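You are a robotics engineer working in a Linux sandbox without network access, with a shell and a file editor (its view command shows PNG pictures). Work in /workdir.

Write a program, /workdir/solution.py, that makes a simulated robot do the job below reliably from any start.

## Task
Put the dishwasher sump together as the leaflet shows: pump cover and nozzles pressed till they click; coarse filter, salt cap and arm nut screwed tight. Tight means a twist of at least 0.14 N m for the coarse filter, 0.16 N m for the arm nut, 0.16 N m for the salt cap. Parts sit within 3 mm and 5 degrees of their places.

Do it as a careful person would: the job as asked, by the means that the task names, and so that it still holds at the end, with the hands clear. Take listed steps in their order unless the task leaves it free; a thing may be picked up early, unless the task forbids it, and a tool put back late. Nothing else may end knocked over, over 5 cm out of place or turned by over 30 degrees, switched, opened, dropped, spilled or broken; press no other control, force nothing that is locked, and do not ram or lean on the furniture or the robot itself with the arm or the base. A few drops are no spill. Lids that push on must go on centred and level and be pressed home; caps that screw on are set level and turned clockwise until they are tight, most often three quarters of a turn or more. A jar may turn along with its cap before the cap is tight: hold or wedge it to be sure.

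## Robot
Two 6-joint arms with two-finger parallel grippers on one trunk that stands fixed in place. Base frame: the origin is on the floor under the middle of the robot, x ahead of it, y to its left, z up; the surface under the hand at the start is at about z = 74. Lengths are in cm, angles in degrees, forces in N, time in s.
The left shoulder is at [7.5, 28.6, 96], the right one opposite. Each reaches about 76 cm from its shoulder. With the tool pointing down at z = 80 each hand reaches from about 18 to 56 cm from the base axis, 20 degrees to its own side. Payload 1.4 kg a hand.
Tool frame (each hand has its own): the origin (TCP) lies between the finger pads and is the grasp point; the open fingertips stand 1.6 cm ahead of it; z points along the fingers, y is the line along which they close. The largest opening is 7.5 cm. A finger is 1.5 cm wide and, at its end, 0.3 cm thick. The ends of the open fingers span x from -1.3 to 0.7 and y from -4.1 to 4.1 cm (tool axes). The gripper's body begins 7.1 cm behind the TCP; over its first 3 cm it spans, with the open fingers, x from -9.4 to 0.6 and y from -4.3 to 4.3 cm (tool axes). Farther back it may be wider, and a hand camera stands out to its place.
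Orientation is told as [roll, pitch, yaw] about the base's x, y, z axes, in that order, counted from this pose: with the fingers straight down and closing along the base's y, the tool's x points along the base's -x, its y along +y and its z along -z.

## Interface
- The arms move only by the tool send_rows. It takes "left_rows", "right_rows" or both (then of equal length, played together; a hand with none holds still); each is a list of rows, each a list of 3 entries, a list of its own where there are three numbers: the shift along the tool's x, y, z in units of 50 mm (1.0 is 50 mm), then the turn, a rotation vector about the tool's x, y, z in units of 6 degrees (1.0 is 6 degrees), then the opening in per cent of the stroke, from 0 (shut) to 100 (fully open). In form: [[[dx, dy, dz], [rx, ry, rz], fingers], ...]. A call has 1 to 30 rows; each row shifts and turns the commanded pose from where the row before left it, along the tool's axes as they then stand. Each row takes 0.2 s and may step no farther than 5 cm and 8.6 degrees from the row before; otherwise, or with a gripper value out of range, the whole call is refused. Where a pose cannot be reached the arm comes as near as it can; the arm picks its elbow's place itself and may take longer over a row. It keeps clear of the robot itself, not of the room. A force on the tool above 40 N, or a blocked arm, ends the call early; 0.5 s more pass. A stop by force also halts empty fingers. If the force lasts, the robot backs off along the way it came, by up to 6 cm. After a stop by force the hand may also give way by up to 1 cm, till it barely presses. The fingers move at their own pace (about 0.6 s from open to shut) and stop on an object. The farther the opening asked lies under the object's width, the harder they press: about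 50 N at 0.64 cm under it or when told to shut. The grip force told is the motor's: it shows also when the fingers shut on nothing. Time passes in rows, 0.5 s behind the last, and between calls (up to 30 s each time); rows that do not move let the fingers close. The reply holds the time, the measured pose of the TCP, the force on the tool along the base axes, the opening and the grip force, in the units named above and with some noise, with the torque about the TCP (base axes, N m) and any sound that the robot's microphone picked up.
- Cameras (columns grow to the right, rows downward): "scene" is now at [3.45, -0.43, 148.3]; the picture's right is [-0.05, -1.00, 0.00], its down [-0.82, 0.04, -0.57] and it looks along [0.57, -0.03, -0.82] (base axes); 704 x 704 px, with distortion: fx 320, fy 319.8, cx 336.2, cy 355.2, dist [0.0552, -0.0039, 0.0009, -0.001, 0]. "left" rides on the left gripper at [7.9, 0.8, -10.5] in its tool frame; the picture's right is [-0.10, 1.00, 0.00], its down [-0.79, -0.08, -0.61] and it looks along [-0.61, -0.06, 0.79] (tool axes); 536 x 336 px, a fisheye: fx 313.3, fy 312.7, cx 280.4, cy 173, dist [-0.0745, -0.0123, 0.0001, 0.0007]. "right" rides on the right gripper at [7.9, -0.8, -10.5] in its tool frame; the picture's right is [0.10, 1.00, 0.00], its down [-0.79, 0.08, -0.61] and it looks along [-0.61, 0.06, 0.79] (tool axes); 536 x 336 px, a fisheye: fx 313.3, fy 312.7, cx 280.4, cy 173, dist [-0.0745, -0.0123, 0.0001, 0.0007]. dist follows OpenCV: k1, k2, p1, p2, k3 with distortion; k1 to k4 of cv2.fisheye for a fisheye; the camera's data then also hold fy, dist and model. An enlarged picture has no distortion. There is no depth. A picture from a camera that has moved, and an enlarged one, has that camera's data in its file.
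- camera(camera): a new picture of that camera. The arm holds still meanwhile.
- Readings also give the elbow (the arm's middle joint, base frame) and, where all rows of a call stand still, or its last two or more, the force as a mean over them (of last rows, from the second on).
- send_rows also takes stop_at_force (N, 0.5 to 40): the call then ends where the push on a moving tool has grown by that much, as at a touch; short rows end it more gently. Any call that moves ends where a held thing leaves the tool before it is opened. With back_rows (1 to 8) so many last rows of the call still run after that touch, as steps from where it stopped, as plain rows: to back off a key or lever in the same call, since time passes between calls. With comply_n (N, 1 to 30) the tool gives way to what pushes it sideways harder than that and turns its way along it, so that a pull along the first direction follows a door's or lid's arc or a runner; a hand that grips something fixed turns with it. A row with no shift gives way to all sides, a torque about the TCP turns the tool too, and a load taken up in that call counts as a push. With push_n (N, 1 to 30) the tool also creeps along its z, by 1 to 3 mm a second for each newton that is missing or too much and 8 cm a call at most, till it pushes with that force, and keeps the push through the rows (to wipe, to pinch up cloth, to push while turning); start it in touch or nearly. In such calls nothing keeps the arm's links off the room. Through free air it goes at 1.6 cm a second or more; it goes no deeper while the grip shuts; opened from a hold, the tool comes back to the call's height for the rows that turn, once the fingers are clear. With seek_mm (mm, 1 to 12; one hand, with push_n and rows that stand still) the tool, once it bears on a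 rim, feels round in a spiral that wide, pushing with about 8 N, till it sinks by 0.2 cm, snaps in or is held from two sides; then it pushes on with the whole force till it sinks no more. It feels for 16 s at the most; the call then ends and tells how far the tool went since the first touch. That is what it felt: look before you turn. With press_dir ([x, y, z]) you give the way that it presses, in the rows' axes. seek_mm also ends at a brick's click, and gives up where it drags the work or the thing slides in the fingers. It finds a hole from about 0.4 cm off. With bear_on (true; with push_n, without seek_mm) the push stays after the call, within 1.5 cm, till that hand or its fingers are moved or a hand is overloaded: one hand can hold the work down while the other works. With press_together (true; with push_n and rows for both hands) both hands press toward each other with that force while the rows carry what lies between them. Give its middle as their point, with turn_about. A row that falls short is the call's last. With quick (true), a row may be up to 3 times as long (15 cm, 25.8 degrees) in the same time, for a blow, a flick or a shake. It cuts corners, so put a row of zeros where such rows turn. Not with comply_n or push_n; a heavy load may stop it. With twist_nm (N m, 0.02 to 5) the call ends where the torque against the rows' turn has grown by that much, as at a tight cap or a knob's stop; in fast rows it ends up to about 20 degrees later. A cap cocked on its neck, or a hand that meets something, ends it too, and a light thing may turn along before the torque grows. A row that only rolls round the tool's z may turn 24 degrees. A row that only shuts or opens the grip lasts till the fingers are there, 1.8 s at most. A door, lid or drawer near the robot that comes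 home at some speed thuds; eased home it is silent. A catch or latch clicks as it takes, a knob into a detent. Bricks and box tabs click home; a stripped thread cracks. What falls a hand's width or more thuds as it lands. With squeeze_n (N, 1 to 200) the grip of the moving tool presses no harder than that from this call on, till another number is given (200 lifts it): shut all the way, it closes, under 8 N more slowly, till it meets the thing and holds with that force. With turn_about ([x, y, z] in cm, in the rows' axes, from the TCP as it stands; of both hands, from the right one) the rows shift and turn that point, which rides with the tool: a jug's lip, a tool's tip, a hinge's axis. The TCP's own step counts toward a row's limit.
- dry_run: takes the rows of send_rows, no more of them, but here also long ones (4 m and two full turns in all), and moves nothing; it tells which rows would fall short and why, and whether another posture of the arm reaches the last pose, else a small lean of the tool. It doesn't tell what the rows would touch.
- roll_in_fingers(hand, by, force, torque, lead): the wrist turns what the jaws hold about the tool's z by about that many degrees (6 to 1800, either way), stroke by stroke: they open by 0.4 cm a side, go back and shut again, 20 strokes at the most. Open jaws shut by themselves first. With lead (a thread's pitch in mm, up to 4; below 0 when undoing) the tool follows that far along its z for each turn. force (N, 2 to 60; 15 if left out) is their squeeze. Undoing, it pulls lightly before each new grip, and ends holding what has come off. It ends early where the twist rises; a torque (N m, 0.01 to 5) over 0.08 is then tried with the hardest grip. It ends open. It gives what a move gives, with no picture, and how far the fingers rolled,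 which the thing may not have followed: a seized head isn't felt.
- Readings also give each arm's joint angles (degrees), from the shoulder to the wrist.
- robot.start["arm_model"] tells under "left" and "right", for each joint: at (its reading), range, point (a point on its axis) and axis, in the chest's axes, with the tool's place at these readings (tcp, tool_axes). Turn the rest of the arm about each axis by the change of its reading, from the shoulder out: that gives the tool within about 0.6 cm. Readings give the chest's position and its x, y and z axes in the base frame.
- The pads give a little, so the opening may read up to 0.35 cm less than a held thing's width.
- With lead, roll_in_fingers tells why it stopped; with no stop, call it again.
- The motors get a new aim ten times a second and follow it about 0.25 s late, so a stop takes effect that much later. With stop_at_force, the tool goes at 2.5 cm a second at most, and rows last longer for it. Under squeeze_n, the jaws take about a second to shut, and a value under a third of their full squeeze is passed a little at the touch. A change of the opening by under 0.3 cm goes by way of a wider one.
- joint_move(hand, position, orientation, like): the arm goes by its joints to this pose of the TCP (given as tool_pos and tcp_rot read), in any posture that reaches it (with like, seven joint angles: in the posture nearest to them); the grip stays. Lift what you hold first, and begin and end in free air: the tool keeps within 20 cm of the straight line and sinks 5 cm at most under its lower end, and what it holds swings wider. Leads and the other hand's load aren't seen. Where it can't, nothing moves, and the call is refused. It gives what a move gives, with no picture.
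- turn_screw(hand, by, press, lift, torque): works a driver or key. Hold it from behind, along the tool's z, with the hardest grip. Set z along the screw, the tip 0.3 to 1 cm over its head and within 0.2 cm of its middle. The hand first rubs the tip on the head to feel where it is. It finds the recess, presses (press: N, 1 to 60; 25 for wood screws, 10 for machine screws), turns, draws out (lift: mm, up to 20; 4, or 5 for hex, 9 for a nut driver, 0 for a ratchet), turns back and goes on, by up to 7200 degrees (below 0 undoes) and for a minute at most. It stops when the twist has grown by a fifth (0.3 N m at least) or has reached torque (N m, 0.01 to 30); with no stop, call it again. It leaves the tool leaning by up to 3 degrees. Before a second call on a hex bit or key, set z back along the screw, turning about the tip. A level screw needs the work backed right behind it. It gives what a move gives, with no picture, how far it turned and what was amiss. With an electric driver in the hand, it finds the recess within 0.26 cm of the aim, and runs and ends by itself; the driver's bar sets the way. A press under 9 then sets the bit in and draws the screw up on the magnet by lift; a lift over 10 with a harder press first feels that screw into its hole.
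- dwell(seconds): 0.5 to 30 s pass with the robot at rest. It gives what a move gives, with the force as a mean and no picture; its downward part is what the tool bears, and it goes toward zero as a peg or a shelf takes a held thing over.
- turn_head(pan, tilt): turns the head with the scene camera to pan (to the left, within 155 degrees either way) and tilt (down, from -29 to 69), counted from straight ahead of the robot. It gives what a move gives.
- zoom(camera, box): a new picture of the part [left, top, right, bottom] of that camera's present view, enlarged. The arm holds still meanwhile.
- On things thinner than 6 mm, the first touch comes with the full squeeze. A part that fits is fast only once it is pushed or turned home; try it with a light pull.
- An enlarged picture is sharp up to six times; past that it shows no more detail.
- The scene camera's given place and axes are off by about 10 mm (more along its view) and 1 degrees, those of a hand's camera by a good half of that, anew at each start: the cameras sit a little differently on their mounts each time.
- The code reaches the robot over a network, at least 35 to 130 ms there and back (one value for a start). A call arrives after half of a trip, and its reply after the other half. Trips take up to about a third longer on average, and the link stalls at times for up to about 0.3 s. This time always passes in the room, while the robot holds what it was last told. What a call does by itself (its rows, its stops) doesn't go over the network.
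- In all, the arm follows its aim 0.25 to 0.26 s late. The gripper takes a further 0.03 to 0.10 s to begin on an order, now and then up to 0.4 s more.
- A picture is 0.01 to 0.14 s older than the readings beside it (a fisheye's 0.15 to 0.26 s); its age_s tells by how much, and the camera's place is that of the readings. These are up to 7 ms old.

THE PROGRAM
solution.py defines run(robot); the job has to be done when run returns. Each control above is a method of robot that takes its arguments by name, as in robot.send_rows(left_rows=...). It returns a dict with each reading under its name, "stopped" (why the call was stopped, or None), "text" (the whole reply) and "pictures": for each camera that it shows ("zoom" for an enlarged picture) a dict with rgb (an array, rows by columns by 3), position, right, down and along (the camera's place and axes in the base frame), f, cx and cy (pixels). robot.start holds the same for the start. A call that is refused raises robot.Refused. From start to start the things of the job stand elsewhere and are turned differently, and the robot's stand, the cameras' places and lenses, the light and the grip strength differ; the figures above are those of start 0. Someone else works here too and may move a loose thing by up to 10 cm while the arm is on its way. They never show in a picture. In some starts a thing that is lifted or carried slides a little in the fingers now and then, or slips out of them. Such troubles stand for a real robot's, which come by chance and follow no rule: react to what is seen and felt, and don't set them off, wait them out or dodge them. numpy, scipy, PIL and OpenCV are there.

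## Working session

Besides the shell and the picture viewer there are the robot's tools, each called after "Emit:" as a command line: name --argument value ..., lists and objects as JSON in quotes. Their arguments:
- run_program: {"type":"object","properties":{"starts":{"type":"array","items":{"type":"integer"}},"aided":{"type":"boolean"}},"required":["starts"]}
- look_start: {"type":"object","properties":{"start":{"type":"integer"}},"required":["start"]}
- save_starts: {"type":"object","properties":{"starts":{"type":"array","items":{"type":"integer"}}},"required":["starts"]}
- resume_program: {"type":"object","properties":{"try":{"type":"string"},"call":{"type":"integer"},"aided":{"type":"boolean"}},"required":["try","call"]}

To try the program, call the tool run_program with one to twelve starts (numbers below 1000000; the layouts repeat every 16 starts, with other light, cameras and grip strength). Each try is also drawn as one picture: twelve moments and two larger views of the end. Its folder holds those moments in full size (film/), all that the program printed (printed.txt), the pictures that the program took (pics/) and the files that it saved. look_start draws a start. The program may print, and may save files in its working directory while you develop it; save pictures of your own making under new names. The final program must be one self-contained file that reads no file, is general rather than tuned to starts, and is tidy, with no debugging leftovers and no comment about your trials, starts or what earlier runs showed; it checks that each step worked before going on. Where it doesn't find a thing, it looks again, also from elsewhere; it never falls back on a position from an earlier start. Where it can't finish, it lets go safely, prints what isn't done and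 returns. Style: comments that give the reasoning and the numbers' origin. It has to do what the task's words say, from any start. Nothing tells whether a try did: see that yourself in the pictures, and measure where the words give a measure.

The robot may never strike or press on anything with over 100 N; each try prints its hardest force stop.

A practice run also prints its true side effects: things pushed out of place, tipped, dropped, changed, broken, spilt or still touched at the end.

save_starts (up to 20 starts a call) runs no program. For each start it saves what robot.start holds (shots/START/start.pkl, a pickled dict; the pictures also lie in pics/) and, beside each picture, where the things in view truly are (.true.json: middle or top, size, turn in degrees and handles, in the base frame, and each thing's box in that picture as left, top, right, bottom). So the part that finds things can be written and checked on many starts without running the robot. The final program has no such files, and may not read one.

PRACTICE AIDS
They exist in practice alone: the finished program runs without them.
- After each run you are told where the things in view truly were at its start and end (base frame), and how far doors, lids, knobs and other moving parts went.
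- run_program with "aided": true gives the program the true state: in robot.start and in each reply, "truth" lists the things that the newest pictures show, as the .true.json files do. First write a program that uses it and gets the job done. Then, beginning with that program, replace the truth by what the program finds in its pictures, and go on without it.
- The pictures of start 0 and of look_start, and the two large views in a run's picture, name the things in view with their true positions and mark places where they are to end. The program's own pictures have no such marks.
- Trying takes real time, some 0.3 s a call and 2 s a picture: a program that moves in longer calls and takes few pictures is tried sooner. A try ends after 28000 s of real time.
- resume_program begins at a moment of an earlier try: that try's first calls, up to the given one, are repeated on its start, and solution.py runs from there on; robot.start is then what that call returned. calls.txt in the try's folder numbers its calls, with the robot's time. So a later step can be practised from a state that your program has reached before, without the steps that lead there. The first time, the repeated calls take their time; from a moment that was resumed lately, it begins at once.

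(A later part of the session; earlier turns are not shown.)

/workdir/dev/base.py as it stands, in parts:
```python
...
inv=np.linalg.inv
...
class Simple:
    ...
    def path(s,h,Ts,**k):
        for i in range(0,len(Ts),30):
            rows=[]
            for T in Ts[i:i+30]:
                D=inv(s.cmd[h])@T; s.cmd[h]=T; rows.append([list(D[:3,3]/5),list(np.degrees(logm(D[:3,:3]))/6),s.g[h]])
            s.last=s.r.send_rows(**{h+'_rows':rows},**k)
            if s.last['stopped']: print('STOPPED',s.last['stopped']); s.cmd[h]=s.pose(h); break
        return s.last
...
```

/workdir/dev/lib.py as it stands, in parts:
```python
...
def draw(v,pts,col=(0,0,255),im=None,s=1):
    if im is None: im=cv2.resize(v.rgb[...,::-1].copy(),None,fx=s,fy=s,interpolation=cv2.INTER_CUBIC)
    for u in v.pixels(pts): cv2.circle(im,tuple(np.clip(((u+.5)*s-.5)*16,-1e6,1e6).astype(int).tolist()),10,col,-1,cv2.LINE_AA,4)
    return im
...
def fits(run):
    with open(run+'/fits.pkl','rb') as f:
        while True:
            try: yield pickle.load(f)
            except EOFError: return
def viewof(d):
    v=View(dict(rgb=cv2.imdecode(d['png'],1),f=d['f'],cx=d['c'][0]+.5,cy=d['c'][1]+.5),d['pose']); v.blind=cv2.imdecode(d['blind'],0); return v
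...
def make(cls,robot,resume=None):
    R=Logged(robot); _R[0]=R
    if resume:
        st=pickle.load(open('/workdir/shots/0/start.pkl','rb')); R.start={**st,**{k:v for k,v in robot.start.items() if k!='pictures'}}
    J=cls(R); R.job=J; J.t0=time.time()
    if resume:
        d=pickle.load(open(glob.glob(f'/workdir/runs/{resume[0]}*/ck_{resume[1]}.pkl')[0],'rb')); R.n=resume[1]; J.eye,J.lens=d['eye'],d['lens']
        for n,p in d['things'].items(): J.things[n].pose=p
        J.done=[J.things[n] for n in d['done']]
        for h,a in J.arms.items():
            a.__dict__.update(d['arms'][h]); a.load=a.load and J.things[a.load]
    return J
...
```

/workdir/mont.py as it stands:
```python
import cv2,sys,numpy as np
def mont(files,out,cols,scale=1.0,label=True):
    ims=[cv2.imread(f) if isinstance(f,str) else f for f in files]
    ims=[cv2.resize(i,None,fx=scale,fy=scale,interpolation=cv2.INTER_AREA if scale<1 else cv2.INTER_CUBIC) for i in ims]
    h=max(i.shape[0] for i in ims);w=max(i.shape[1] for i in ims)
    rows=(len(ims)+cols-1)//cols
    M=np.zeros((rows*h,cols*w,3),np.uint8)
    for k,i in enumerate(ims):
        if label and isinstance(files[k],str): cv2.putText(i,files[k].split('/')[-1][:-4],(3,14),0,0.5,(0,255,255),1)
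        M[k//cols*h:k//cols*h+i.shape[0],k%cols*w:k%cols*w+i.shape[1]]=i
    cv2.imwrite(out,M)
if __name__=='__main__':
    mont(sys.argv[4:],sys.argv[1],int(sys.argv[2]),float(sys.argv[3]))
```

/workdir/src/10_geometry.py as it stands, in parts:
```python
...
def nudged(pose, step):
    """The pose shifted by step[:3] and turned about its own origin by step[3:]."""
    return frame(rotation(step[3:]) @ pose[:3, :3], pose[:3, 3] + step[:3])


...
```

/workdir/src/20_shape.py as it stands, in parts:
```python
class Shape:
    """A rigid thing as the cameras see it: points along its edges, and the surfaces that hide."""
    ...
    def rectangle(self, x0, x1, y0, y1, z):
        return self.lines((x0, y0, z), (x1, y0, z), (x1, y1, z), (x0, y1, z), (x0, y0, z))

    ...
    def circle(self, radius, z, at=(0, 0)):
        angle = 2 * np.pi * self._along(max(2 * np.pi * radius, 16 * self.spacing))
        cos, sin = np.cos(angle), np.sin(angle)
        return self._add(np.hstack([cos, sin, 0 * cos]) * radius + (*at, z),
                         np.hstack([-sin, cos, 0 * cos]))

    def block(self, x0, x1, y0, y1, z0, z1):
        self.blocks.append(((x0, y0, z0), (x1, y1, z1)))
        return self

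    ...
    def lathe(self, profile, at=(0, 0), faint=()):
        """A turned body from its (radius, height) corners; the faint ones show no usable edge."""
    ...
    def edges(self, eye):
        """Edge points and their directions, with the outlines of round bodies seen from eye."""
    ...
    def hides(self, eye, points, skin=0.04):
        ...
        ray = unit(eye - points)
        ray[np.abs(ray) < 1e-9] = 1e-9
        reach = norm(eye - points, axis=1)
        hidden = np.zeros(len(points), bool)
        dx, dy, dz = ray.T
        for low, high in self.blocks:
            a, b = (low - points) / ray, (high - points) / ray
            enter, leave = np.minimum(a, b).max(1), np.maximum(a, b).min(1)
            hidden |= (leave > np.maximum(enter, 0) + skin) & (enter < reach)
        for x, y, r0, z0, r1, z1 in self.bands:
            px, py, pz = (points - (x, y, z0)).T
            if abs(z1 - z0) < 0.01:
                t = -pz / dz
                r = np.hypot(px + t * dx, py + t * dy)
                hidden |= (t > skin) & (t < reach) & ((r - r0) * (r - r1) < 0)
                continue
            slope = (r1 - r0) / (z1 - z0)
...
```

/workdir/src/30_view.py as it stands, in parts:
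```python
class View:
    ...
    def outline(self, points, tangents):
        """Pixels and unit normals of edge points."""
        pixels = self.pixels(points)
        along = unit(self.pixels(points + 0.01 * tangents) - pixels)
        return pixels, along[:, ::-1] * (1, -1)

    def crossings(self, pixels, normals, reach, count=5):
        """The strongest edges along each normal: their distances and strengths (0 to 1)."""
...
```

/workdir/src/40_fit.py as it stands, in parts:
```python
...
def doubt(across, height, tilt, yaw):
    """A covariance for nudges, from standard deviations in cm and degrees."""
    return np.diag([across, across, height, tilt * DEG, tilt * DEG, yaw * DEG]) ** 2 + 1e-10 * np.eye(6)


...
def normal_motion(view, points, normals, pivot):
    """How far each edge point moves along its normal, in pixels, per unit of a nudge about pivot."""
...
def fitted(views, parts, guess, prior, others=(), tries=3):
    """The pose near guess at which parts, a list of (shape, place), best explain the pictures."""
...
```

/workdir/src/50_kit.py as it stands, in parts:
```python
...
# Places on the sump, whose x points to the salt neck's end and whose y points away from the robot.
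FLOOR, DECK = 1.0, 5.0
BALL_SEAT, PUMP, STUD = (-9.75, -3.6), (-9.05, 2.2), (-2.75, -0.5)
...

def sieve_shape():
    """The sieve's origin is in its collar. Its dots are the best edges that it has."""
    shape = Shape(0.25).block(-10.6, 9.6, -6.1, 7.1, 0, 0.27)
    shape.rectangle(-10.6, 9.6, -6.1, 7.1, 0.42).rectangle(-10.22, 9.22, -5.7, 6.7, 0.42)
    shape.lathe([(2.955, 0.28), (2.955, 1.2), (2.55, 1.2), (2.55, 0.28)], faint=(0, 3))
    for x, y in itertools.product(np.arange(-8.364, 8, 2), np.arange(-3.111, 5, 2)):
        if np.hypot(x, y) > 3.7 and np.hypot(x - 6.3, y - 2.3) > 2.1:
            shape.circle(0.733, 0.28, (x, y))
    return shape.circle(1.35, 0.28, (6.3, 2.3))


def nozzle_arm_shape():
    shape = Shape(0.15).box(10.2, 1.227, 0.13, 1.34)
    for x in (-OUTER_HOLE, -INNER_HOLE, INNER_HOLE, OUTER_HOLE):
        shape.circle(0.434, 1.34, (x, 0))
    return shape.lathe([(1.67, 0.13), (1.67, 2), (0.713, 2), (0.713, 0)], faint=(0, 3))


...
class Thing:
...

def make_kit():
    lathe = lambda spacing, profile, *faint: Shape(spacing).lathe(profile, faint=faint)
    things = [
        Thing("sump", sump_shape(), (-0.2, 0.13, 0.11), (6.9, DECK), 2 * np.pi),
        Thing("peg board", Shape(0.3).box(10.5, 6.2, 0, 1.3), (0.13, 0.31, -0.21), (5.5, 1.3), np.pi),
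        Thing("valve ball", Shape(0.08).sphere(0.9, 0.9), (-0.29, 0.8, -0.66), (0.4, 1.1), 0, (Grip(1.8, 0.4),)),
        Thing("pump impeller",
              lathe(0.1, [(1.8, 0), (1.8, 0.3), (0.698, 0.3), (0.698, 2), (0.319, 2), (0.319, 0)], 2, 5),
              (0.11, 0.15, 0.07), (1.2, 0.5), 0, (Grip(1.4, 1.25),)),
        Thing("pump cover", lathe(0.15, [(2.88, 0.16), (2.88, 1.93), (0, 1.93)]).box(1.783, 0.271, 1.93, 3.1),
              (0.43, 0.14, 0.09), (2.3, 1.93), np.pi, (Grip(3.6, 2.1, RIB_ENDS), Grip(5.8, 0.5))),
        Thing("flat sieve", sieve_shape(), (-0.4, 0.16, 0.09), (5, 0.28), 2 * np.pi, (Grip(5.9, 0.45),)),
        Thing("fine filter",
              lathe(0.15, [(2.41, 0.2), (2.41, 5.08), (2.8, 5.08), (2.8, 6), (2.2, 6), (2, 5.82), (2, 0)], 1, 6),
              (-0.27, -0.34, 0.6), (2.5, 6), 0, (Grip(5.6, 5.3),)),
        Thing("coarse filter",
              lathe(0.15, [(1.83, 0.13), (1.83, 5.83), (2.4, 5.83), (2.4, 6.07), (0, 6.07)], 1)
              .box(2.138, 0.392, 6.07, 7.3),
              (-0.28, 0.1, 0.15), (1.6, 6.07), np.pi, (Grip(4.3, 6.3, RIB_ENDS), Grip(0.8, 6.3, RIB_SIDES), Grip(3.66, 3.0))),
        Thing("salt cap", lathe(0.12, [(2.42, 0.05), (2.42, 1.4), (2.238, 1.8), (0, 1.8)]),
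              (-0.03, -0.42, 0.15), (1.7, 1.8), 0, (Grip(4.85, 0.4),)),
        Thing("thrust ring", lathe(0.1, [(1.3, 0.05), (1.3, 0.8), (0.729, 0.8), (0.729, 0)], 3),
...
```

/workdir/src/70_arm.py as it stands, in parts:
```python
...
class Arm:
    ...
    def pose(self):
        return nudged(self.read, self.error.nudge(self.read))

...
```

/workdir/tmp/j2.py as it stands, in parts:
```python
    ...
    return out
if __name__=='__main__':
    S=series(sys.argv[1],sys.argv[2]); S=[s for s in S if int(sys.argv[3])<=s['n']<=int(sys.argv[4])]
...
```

View /workdir/tmp/m.png

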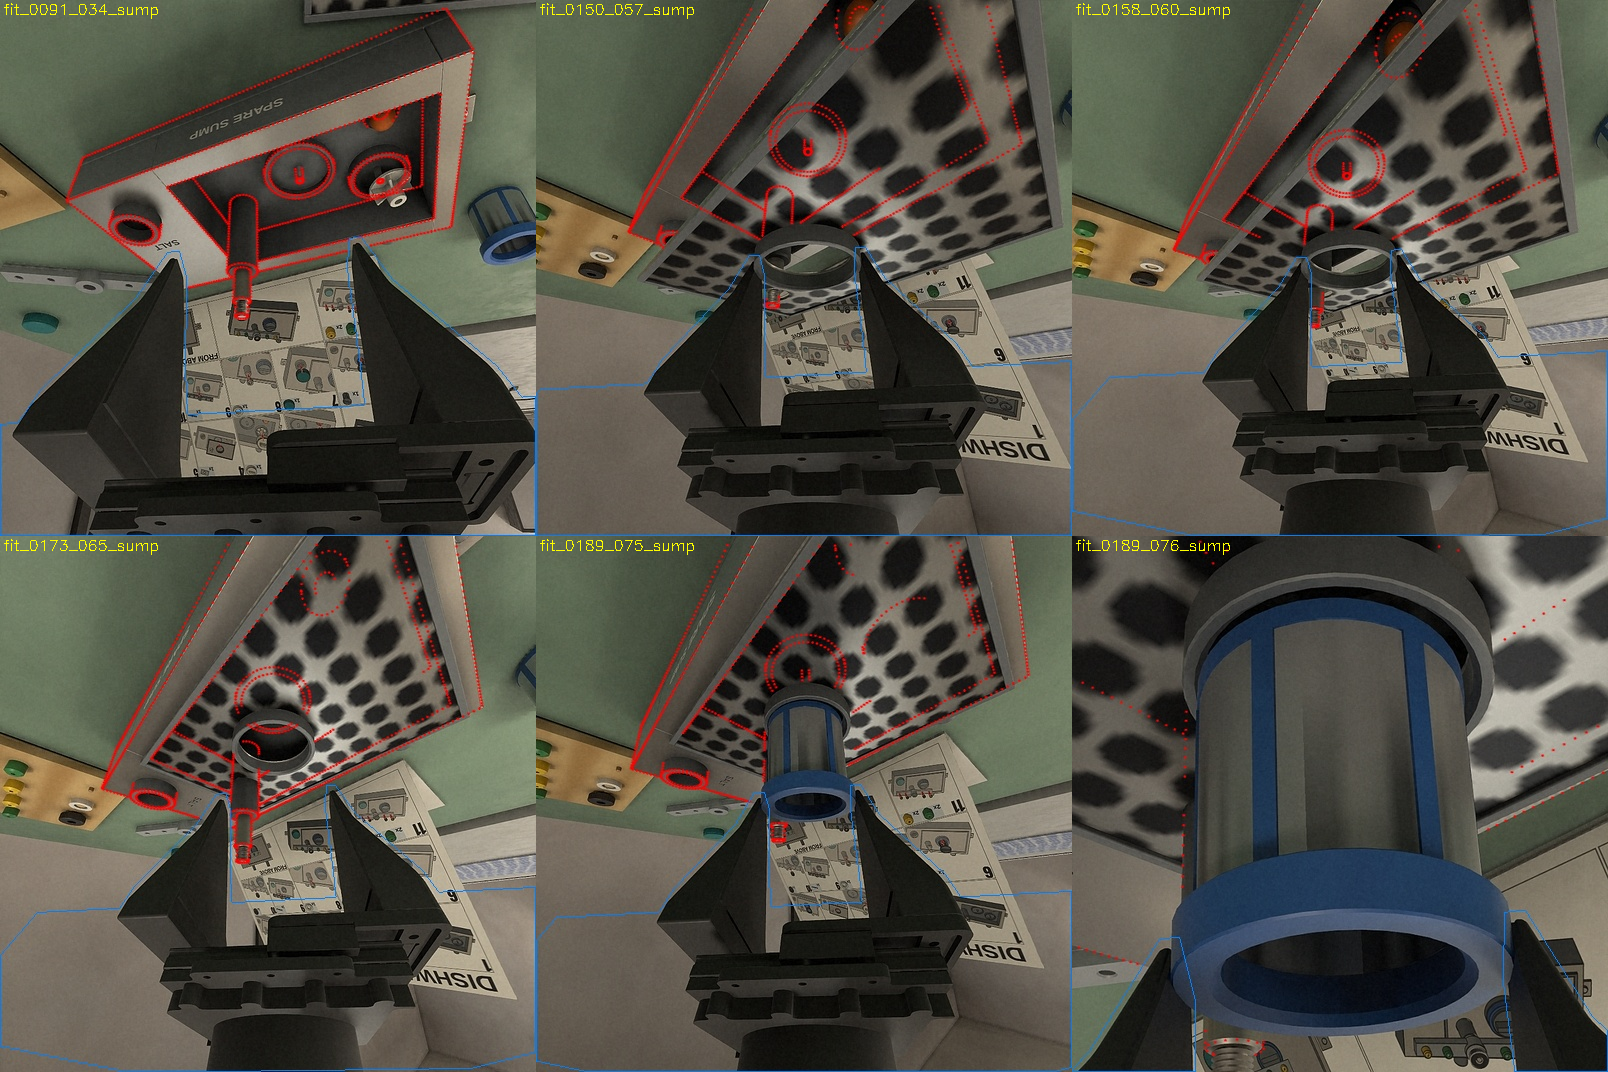

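```bash
cd /workdir && sed -i 's/hidden |= (leave > np.maximum(enter, 0) + skin) & (enter < reach)/hidden |= (leave > enter + 0.04) \& (leave > skin) \& (enter < reach)/' src/20_shape.py && grep -n "leave >" src/20_shape.py && cat > dev/cal.py <<'E'
"""cal.py name 'lit lit ...' runglob [maxviews]: calibrates literals of the kit source on saved views"""
from lib import *
import re
def builder(name,lits):
    src=open('/workdir/src/50_kit.py').read()
    src=re.sub(r'(?<![\w.])\d+\.?\d*(?![\w.])',lambda m:'_P["%s"]'%m[0] if m[0] in lits else m[0],re.sub(r'""".*?"""','',src,flags=re.S))
    code=compile(src,'kit','exec')
    def b(P):
        g=dict(globals(),_P=P); exec(code,g); return g['make_kit']()[name].shape
    return b
def bundle(views,build,P,iters=(3,3,2,2,1.5,1.5,1,1,.7,.7),sig=0.2):
    keys=list(P); P0=dict(P)
    for w in iters:
        S=build(P); Ss=[build({**P,k:P[k]+1e-6}) for k in keys]
        H=np.eye(len(keys))/sig**2; b=-np.array([P[k]-P0[k] for k in keys])/sig**2; back=[];res=[];Q=[]
        for v in views:
            eye=v.pose[:3,3]; A,T=S.edges(eye); vis=v.edges([(S,np.eye(4))],v.others)[0]
            keep=np.isin(A@[1,1.2345,1.7321],vis@[1,1.2345,1.7321]) if len(vis) else np.zeros(len(A),bool)
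            keep=np.isin((A@[1,1.2345,1.7321]).round(9),(vis@[1,1.2345,1.7321]).round(9))
            if keep.sum()<10: continue
            u,n=v.outline(A[keep],T[keep]); J=normal_motion(v,A[keep],n,np.zeros(3))
            D=np.array([((s.edges(eye)[0][keep]-A[keep])*J[:,:3]).sum(1)/1e-6 for s in Ss]).T
            ww=w*max(1,v.f/norm(eye)/35)
            pl,st=v.crossings(u,n,int(3*ww)+2); pull=st**2*np.exp(-.5*(pl/ww)**2); pull/=(pull.sum(1)+.15)[:,None]*ww*ww
            W=pull.sum(1); r=(pull*pl).sum(1); v.q=(np.minimum(st/.5,1)*np.exp(-.5*pl**2)).max(1).mean(); Q.append(v.q)
            Hc=J.T@(J*W[:,None])+np.diag([10,10,10,3000,3000,3000]); Hx=J.T@(D*W[:,None]); bc=J.T@r
            H+=D.T@(D*W[:,None])-Hx.T@np.linalg.solve(Hc,Hx); b+=D.T@r-Hx.T@np.linalg.solve(Hc,bc); back.append((v,Hc,Hx,bc)); res.append(np.sqrt((pull*pl**2).sum()/W.sum()))
        d=np.linalg.solve(H,b)
        for k,x in zip(keys,d): P[k]+=x
        for v,Hc,Hx,bc in back: v.pose=inv(nudged(np.eye(4),np.linalg.solve(Hc,bc-Hx@d)))@v.pose
    print('n',len(views),'rms %.2f q %.2f'%(np.mean(res),np.mean(Q)),' '.join(f'{k}->{P[k]:.3f}({s:.3f})' for k,s in zip(keys,np.sqrt(np.diag(inv(H))))))
    print('range ratio %.4f'%np.mean([norm(v.pose[:3,3])/norm(v.pose0[:3,3]) for v in views]))
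def gather(name,runs,most,least=.55):
    kit=make_kit(); D=[d for r in sorted(sum((glob.glob('/workdir/runs/'+g) for g in runs.split()),[])) for d in fits(r) if d['name'].startswith(name.rstrip(' 12')) and d['fit'][1]>least]
    D=[D[i] for i in np.unique(np.linspace(0,len(D)-1,most).astype(int))]; V=[]
    for d in D:
        v=viewof(d); B=inv(d['fit'][0]); v.pose=v.pose0=B@v.pose; v.others=[(kit[n].shape,B@p) for n,p in d['others'].items() if n in kit]; V.append(v)
    return V
if __name__=='__main__':
    name,lits=sys.argv[1],sys.argv[2].split(); P={l.split('=')[0]:float(l.split('=')[-1]) for l in lits}
    V=gather(name,sys.argv[3],int(sys.argv[4]) if len(sys.argv)>4 else 30); b=builder(name,P); bundle(V,b,P); S=b(P)
    mont([draw(v,v.edges([(S,np.eye(4))],v.others)[0]) for v in V[::max(1,len(V)//6)][:6]],'tmp/m.png',3)
E
python dev/cal.py "pump cover" "0.16 1.93 1.783 0.271=0.45 3.1" "011*"
```

```text
119:            hidden |= (leave > enter + 0.04) & (leave > skin) & (enter < reach)
n 12 rms 0.80 q 0.75 0.16->0.136(0.072) 1.93->1.916(0.072) 1.783->1.775(0.002) 0.271->0.218(0.002) 3.1->3.140(0.072)
range ratio 1.0003
```

View /workdir/tmp/m.png

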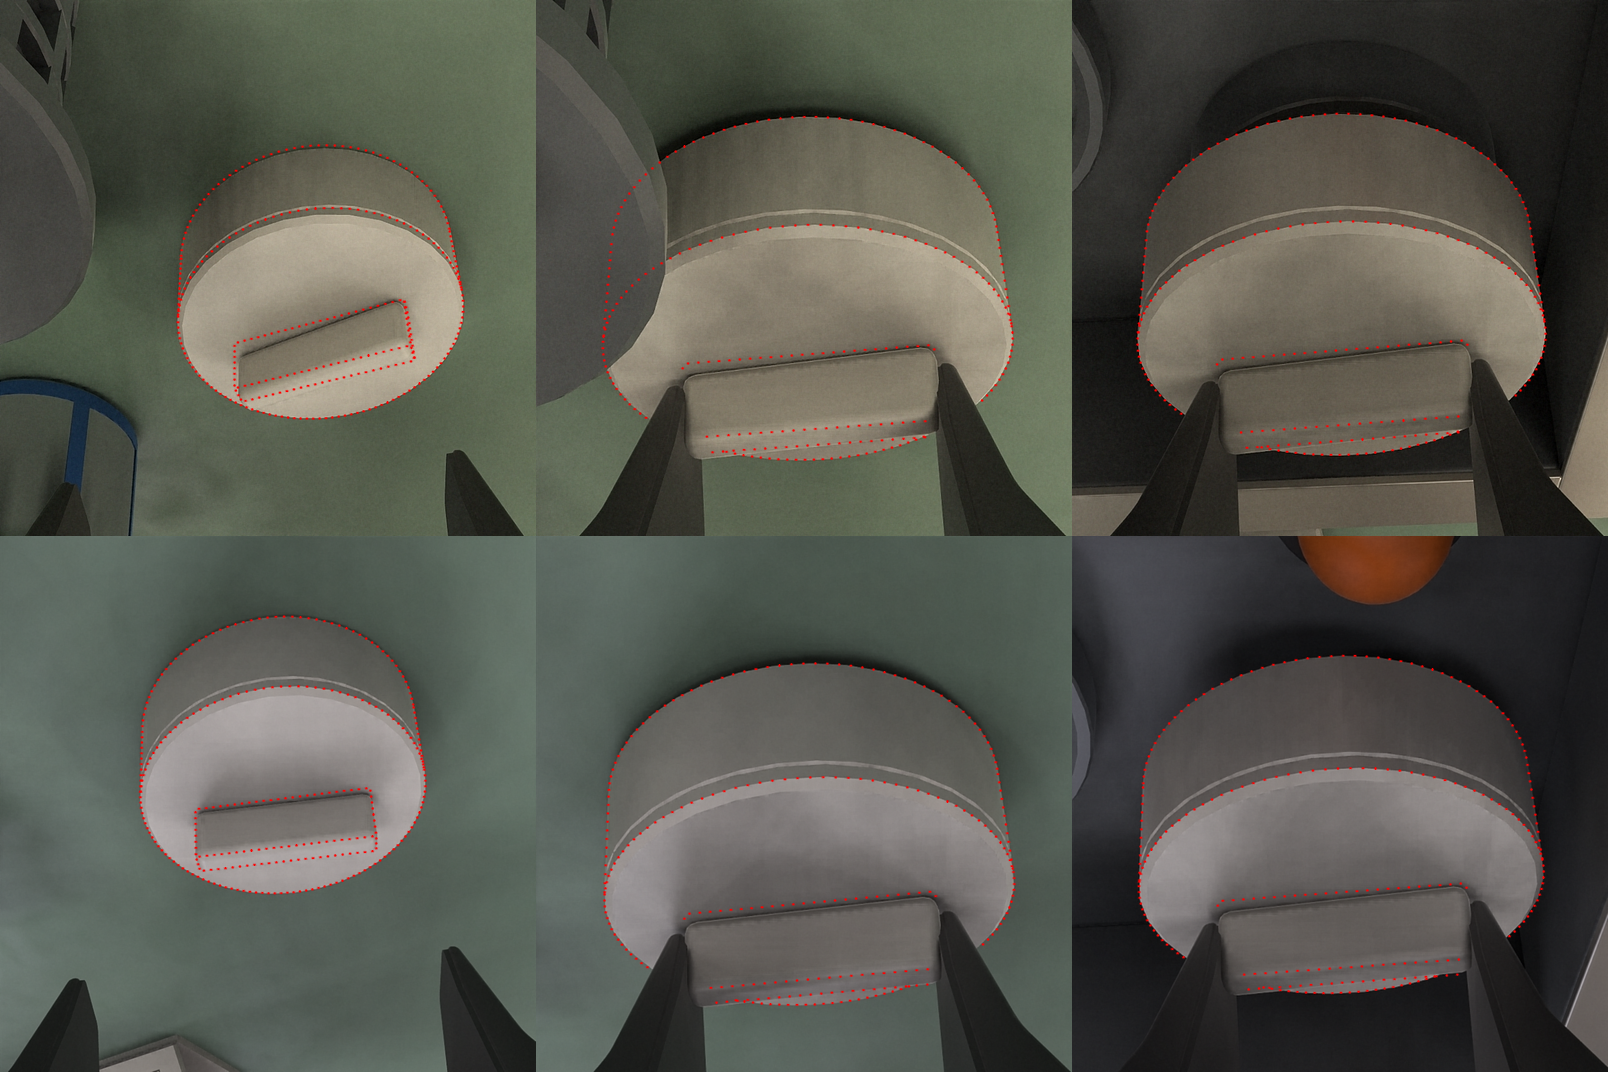

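```bash
cd /workdir && python - <<'E'
s=open('src/50_kit.py').read()
s=s.replace('''        Thing("pump cover", lathe(0.15, [(2.88, 0.16), (2.88, 1.93), (0, 1.93)]).box(1.783, 0.271, 1.93, 3.1),''','''        Thing("pump cover",
              lathe(0.15, [(2.88, 0), (2.88, 1.781), (2.76, 1.93), (0, 1.93)]).circle(2.88, 1.56).box(1.783, 0.271, 1.93, 3.1),''')
open('src/50_kit.py','w').write(s)
s=open('dev/cal.py').read()
s=s.replace("b=builder(name,P); bundle(V,b,P); S=b(P)","""b=builder(name,P)
    for rnd in range(2):
        S=b(P)
        if name!='sump':
          for v in V: B=inv(fitted([v],[(S,np.eye(4))],np.eye(4),doubt(.1,.1,1.5,4),v.others).pose); v.pose=B@v.pose; v._maps={}
        bundle(V,b,P)
    S=b(P)""")
open('dev/cal.py','w').write(s)
E
python dev/cal.py "pump cover" "1.781 2.76 1.56 1.93 1.783 0.271=0.3 3.1" "011*"
```

```text
n 12 rms 0.88 q 0.75 1.781->1.761(0.002) 2.76->2.787(0.001) 1.56->1.558(0.002) 1.93->1.875(0.002) 1.783->1.777(0.002) 0.271->0.237(0.001) 3.1->3.008(0.002)
range ratio 0.9933
n 12 rms 0.94 q 0.71 1.781->1.751(0.002) 2.76->2.805(0.001) 1.56->1.551(0.002) 1.93->1.881(0.002) 1.783->1.778(0.002) 0.271->0.241(0.001) 3.1->3.008(0.002)
range ratio 0.9933
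```

```bash
cd /workdir && python - <<'E'
import cv2,numpy as np
im=cv2.imread('tmp/m.png'); a=im[536+50:536+400,110:460]; b=im[536+80:536+500,536+50:536+500]
a=cv2.resize(a,(800,800),interpolation=cv2.INTER_CUBIC); b=cv2.resize(b,(857,800),interpolation=cv2.INTER_CUBIC)
cv2.imwrite('tmp/m2.png',cv2.convertScaleAbs(np.hstack([a,b]),alpha=1.8,beta=-70))
E
```

```text
(no output)
```

View /workdir/tmp/m2.png

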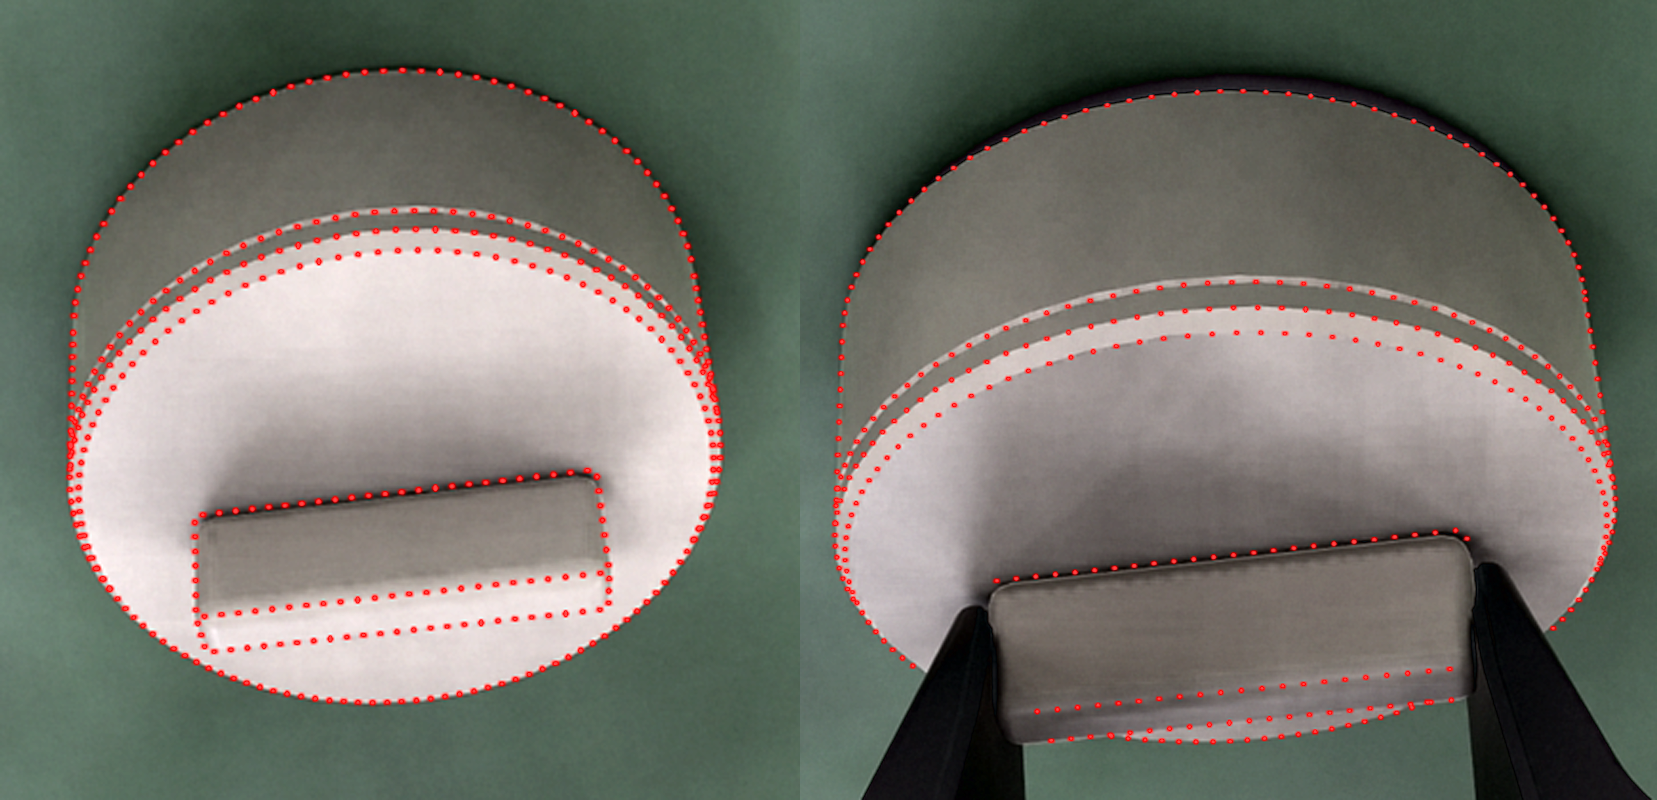

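```bash
cd /workdir && sed -i 's/\[(2.88, 0), (2.88, 1.781), (2.76, 1.93), (0, 1.93)\]).circle(2.88, 1.56).box(1.783, 0.271, 1.93, 3.1)/[(2.88, 0.1), (2.88, 1.86), (2.78, 1.98), (0, 1.98)]).circle(2.88, 1.66).box(1.78, 0.24, 1.98, 3.1)/' src/50_kit.py && (time python dev/cal.py sump "7.8 1.0 5.0 12.75 6.25 6 9.75 3.6 9.05 2.2 2.75 0.5 3.55 1.8 10.55 4.0 2.483 2.137 2.15 2.98 2.53 1.75 1.24 0.52 1.78 1.934 1.467 6.4 0.232 2.6 0.276 2.63 1.31 8.7 0.688 11.6 0.496 12.89" "011*" 60) 2>&1 | tail -8
```

```text
n 60 rms 0.69 q 0.79 7.8->7.772(0.003) 1.0->1.098(0.005) 5.0->5.093(0.005) 12.75->12.768(0.002) 6.25->6.292(0.005) 6->5.983(0.002) 9.75->9.751(0.004) 3.6->3.571(0.005) 9.05->9.050(0.003) 2.2->2.209(0.006) 2.75->2.731(0.003) 0.5->0.477(0.004) 3.55->3.576(0.004) 1.8->1.838(0.004) 10.55->10.604(0.007) 4.0->3.954(0.005) 2.483->2.482(0.002) 2.137->2.151(0.002) 2.15->2.248(0.007) 2.98->2.970(0.002) 2.53->2.549(0.002) 1.75->1.775(0.007) 1.24->1.250(0.002) 0.52->0.790(0.004) 1.78->1.857(0.009) 1.934->1.929(0.003) 1.467->1.466(0.004) 6.4->6.467(0.007) 0.232->0.254(0.004) 2.6->2.723(0.010) 0.276->0.283(0.002) 2.63->2.711(0.007) 1.31->1.305(0.001) 8.7->8.770(0.006) 0.688->0.696(0.002) 11.6->11.763(0.007) 0.496->0.442(0.004) 12.89->13.098(0.007)
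range ratio 1.0045
n 60 rms 0.70 q 0.79 7.8->7.770(0.003) 1.0->1.100(0.005) 5.0->5.096(0.005) 12.75->12.769(0.002) 6.25->6.296(0.005) 6->5.981(0.002) 9.75->9.754(0.004) 3.6->3.563(0.005) 9.05->9.050(0.003) 2.2->2.212(0.006) 2.75->2.730(0.003) 0.5->0.481(0.004) 3.55->3.578(0.004) 1.8->1.840(0.004) 10.55->10.607(0.007) 4.0->3.951(0.005) 2.483->2.482(0.002) 2.137->2.153(0.002) 2.15->2.251(0.007) 2.98->2.966(0.002) 2.53->2.553(0.002) 1.75->1.771(0.007) 1.24->1.248(0.002) 0.52->0.810(0.004) 1.78->1.864(0.009) 1.934->1.929(0.003) 1.467->1.466(0.004) 6.4->6.468(0.007) 0.232->0.259(0.004) 2.6->2.726(0.010) 0.276->0.283(0.002) 2.63->2.718(0.007) 1.31->1.305(0.001) 8.7->8.770(0.006) 0.688->0.694(0.002) 11.6->11.786(0.007) 0.496->0.431(0.004) 12.89->13.108(0.007)
range ratio 1.0048

real	1m11.477s
user	1m59.340s
sys	0m0.492s
```

```bash
cd /workdir && python - <<'E'
s=open('src/50_kit.py').read()
a=s.index('FLOOR, DECK ='); b=s.index('def sieve_shape')
s=s[:a]+'''FLOOR, DECK = 1.2, 5.2
BALL_SEAT, PUMP, STUD = (-9.75, -3.6), (-9.05, 2.21), (-2.74, -0.49)
SPINDLE, NECK = (3.57, 1.83), (10.59, -3.96)
INNER_HOLE, OUTER_HOLE = 4.7, 8.4    # from the middle of the nozzle arm


def sump_shape():
    shape = Shape(0.3).box(14.25, 7.77, 0.1, DECK, solid=False).block(-14.25, 14.25, -7.77, 7.77, 0, FLOOR)
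    shape.rectangle(-12.77, 6.29, -5.98, 5.98, DECK).rectangle(-12.77, 6.29, -5.98, 5.98, FLOOR)
    shape.block(-14.25, -12.77, -7.77, 7.77, 0, DECK).block(6.29, 14.25, -7.77, 7.77, 0, DECK)
    shape.block(-14.25, 14.25, -7.77, -5.98, 0, DECK).block(-14.25, 14.25, 5.98, 7.77, 0, DECK)
    for at, outer, inner, foot, top in ((PUMP, 2.48, 2.15, FLOOR, 2.35), (STUD, 2.97, 2.55, FLOOR, 1.87),
                                        (BALL_SEAT, 1.25, 0.52, FLOOR, 1.96), (NECK, 1.93, 1.47, DECK, 6.57)):
        shape.lathe([(outer, foot), (outer, top), (inner, top), (inner, foot)], at, faint=(0, 3))
    shape.lathe([(0.24, FLOOR), (0.24, 2.82), (0, 2.82)], PUMP, faint=(0,))
    shape.lathe([(0.283, FLOOR), (0.283, 2.82), (0, 2.82)], STUD, faint=(0,))
    return shape.lathe([(1.305, FLOOR), (1.305, 8.87), (0.694, 8.87), (0.694, 11.85), (0.496, 11.85),
                        (0.496, 13.13), (0, 13.13)], SPINDLE, faint=(4,))


'''+s[b:]
open('src/50_kit.py','w').write(s)
E
cp tmp/m.png tmp/m_sump.png
python dev/cal.py "flat sieve" "10.6 6.1 7.1 0.42 10.22 9.22 5.7 6.7 2.955 1.2 2.55 8.364 3.111 0.733" "011*" 16 | tail -2; cp tmp/m.png tmp/m_sieve.png
python dev/cal.py "fine filter" "2.41 0.2 5.08 2.2 5.82" "011*" 16 | tail -2;  python dev/cal.py "pump impeller" "0.3 0.698 0.319 2" "011*" 16 | tail -2
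```

```text
n 16 rms 0.41 q 0.91 10.6->10.561(0.007) 6.1->5.978(0.007) 7.1->6.997(0.009) 0.42->0.368(0.004) 10.22->10.172(0.007) 9.22->9.469(0.009) 5.7->5.592(0.007) 6.7->6.997(0.009) 2.955->2.909(0.003) 1.2->1.324(0.005) 2.55->2.668(0.003) 8.364->8.283(0.006) 3.111->3.031(0.007) 0.733->0.750(0.001)
range ratio 0.9951
n 14 rms 0.57 q 0.86 2.41->2.430(0.001) 0.2->0.233(0.003) 5.08->5.027(0.001) 2.2->2.216(0.001) 5.82->5.811(0.001)
range ratio 1.0008Traceback (most recent call last):
  File "/workdir/dev/cal.py", line 46, in <module>
    bundle(V,b,P)
    ~~~~~~^^^^^^^
  File "/workdir/dev/cal.py", line 22, in bundle
    D=np.array([((s.edges(eye)[0][keep]-A[keep])*J[:,:3]).sum(1)/1e-6 for s in Ss]).T
                  ~~~~~~~~~~~~~~~^^^^^^
IndexError: boolean index did not match indexed array along axis 0; size of axis is 1291 but size of corresponding boolean axis is 1120
Traceback (most recent call last):
  File "/workdir/dev/cal.py", line 46, in <module>
    bundle(V,b,P)
    ~~~~~~^^^^^^^
  File "/workdir/dev/cal.py", line 22, in bundle
    D=np.array([((s.edges(eye)[0][keep]-A[keep])*J[:,:3]).sum(1)/1e-6 for s in Ss]).T
                  ~~~~~~~~~~~~~~~^^^^^^
IndexError: boolean index did not match indexed array along axis 0; size of axis is 374 but size of corresponding boolean axis is 330
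```

```bash
cd /workdir && python - <<'E'
import sys; sys.path.insert(0,'dev')
from cal import *
V=gather('flat sieve','011*',16); S=make_kit()['flat sieve'].shape
mont([draw(V[i],V[i].edges([(S,np.eye(4))],V[i].others)[0][::3],s=1.6)[:620] for i in (0,2,8,15)],'tmp/m.png',2)
E
```

```text
(no output)
```

View /workdir/tmp/m.png

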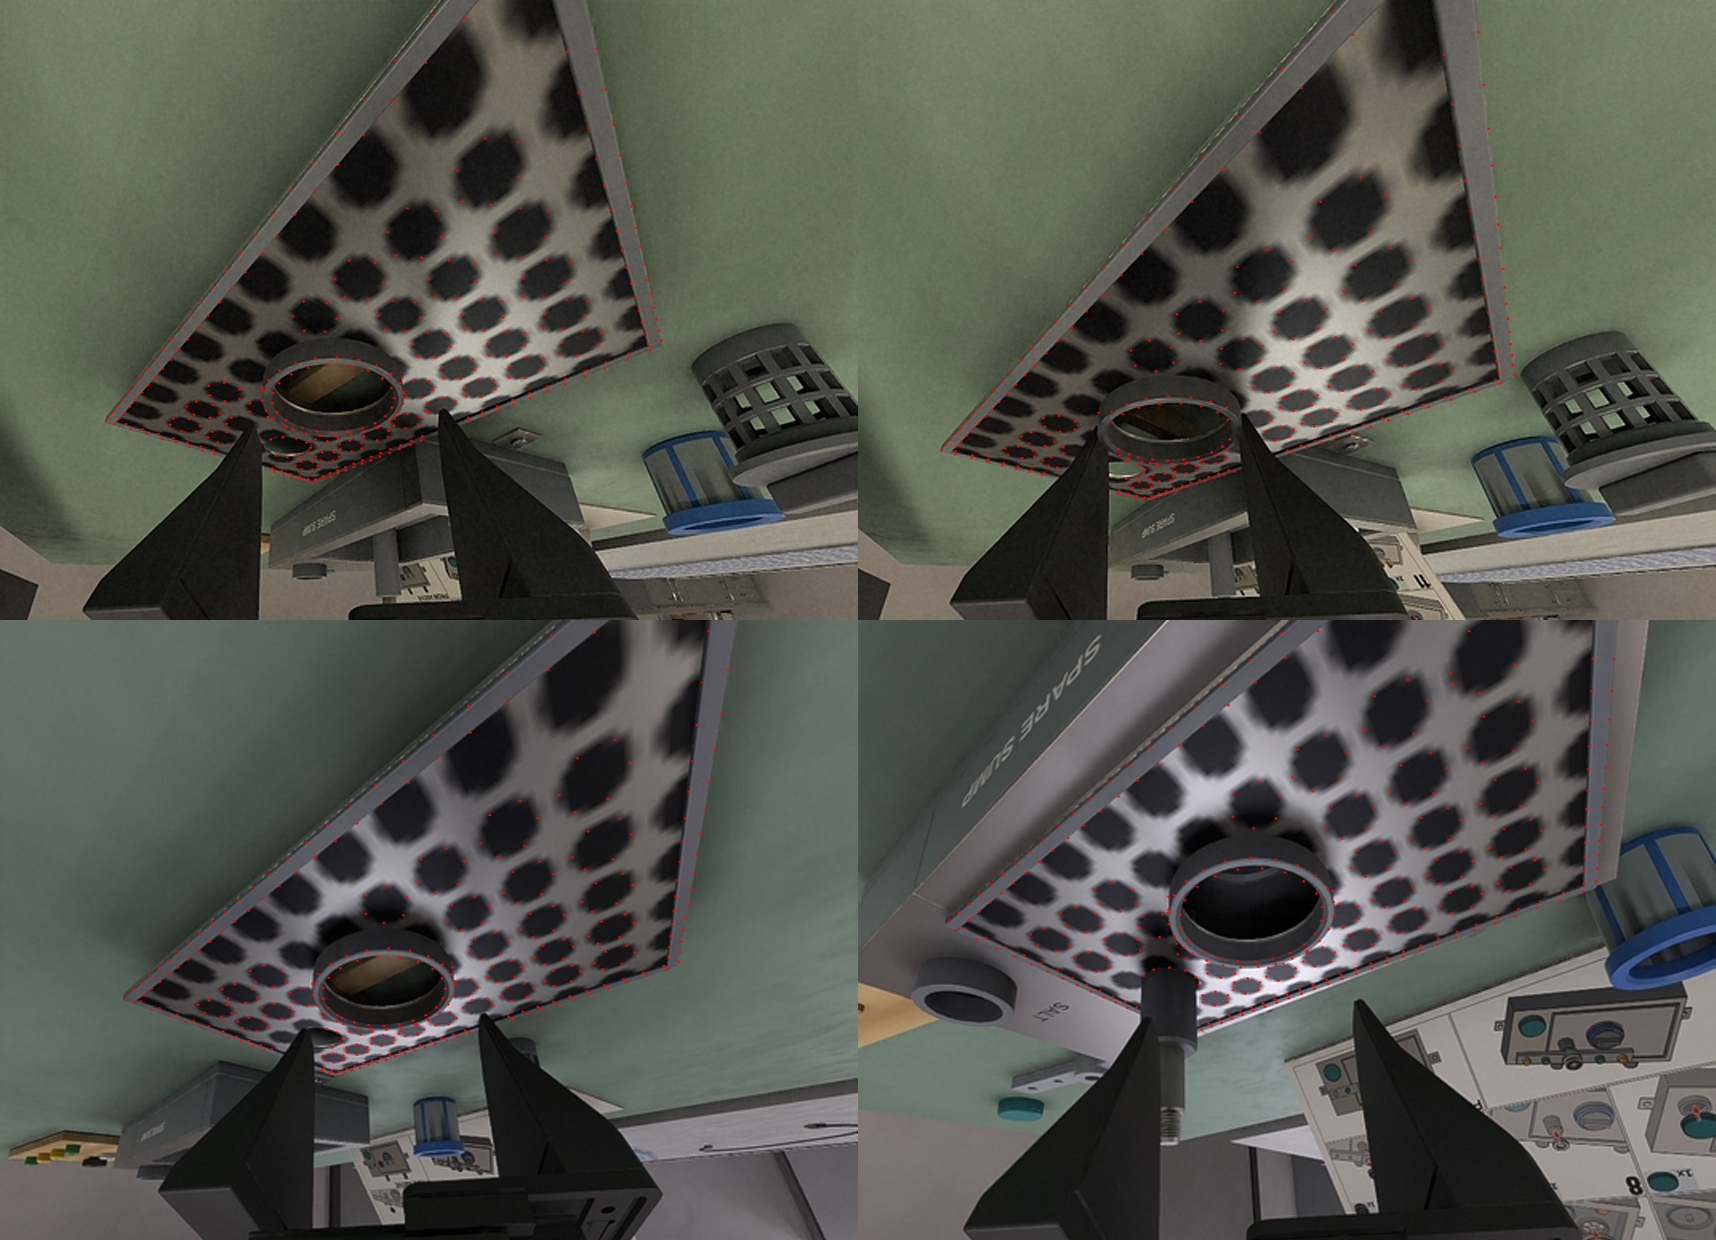

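```bash
cd /workdir && python - <<'E'
s=open('src/50_kit.py').read()
a=s.index('    shape = Shape(0.25).block(-10.6'); b=s.index('def nozzle_arm_shape')
s=s[:a]+'''    sides = np.array([0, 20.2, 0, 13.2]) - np.repeat((10.56, 6.05), 2)
    shape = Shape(0.25).block(*sides, 0, 0.14)
    shape.rectangle(*sides, 0.42).rectangle(*sides + 0.391 * np.array([1, -1, 1, -1]), 0.42)
    shape.lathe([(2.92, 0.151), (2.92, 1.2), (2.66, 1.2), (2.66, 0.151)], faint=(0, 3))
    for x, y in itertools.product(2.0 * np.arange(9) - 8.3, 2.0 * np.arange(5) - 3.05):
        if np.hypot(x, y) > 3.6 and np.hypot(x - 6.3, y - 2.3) > 2.3:
            shape.circle(0.75, 0.151, (x, y))
    return shape.circle(1.45, 0.151, (6.31, 2.32))


'''+s[b:]
s=s.replace("(0.698, 2), (0.319, 2)","(0.698, 2.0), (0.319, 2.0)").replace("(2.41, 0.2), (2.41, 5.08), (2.8, 5.08)","(2.43, 0.23), (2.43, 5.03), (2.8, 5.03)").replace("(2.2, 6), (2, 5.82)","(2.22, 6), (2, 5.81)")
open('src/50_kit.py','w').write(s)
E
python dev/cal.py "pump impeller" "0.3 0.698 0.319 2.0" "011*" 16 | tail -2; python dev/cal.py "flat sieve" "10.56 6.05 0.42 0.391 2.92 0.151 2.66 2.0 8.3 3.05 0.75 1.45 6.31 2.32" "011*" 16 | tail -4
```

```text
n 12 rms 1.17 q 0.73 0.3->0.229(0.002) 0.698->0.698(0.001) 0.319->0.328(0.002) 2.0->1.949(0.003)
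range ratio 0.9941
n 16 rms 0.46 q 0.88 10.56->10.889(0.010) 6.05->6.153(0.011) 0.42->0.381(0.008) 0.391->0.394(0.001) 2.92->2.951(0.004) 0.151->0.211(0.008) 2.66->2.910(0.004) 2.0->2.048(0.001) 8.3->8.588(0.010) 3.05->3.093(0.010) 0.75->0.769(0.001) 1.45->1.410(0.012) 6.31->6.405(0.019) 2.32->2.433(0.016)
range ratio 1.0189
n 16 rms 0.44 q 0.89 10.56->10.863(0.009) 6.05->6.174(0.011) 0.42->0.386(0.008) 0.391->0.394(0.001) 2.92->2.950(0.004) 0.151->0.222(0.008) 2.66->2.950(0.004) 2.0->2.047(0.001) 8.3->8.562(0.009) 3.05->3.118(0.010) 0.75->0.769(0.001) 1.45->1.407(0.011) 6.31->6.425(0.018) 2.32->2.406(0.016)
range ratio 1.0191
```

```bash
cd /workdir && python dev/cal.py "flat sieve" "10.56=10.45 6.05=5.95 20.2=20 13.2=13 0.42=0.3 0.391 2.92=2.9 0.151=0.1 2.66=2.62 8.3=8.28 3.05=3.03 0.75 1.45 6.31 2.32" "011*" 16 | tail -4; python - <<'E'
import cv2,numpy as np
im=cv2.imread('/workdir/tmp/m.png'); a=im[60:330,536+30:536+430]; b=im[536+60:536+330,1072+30:1072+430]
cv2.imwrite('/workdir/tmp/m2.png',cv2.convertScaleAbs(cv2.resize(np.hstack([a,b]),None,fx=2.2,fy=2.2,interpolation=cv2.INTER_CUBIC),alpha=1.5))
E
```

```text
n 16 rms 0.53 q 0.85 10.56->10.654(0.047) 6.05->6.021(0.027) 20.2->19.809(0.089) 13.2->12.908(0.058) 0.42->0.387(0.011) 0.391->0.385(0.002) 2.92->2.877(0.013) 0.151->0.100(0.200) 2.66->2.828(0.013) 8.3->8.280(0.200) 3.05->3.030(0.200) 0.75->0.750(0.200) 1.45->1.450(0.200) 6.31->6.310(0.200) 2.32->2.320(0.200)
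range ratio 0.9970
n 16 rms 0.51 q 0.86 10.56->10.654(0.047) 6.05->5.996(0.027) 20.2->19.804(0.089) 13.2->12.872(0.058) 0.42->0.376(0.010) 0.391->0.385(0.002) 2.92->2.835(0.013) 0.151->0.100(0.200) 2.66->2.833(0.013) 8.3->8.280(0.200) 3.05->3.030(0.200) 0.75->0.750(0.200) 1.45->1.450(0.200) 6.31->6.310(0.200) 2.32->2.320(0.200)
range ratio 0.9955
```

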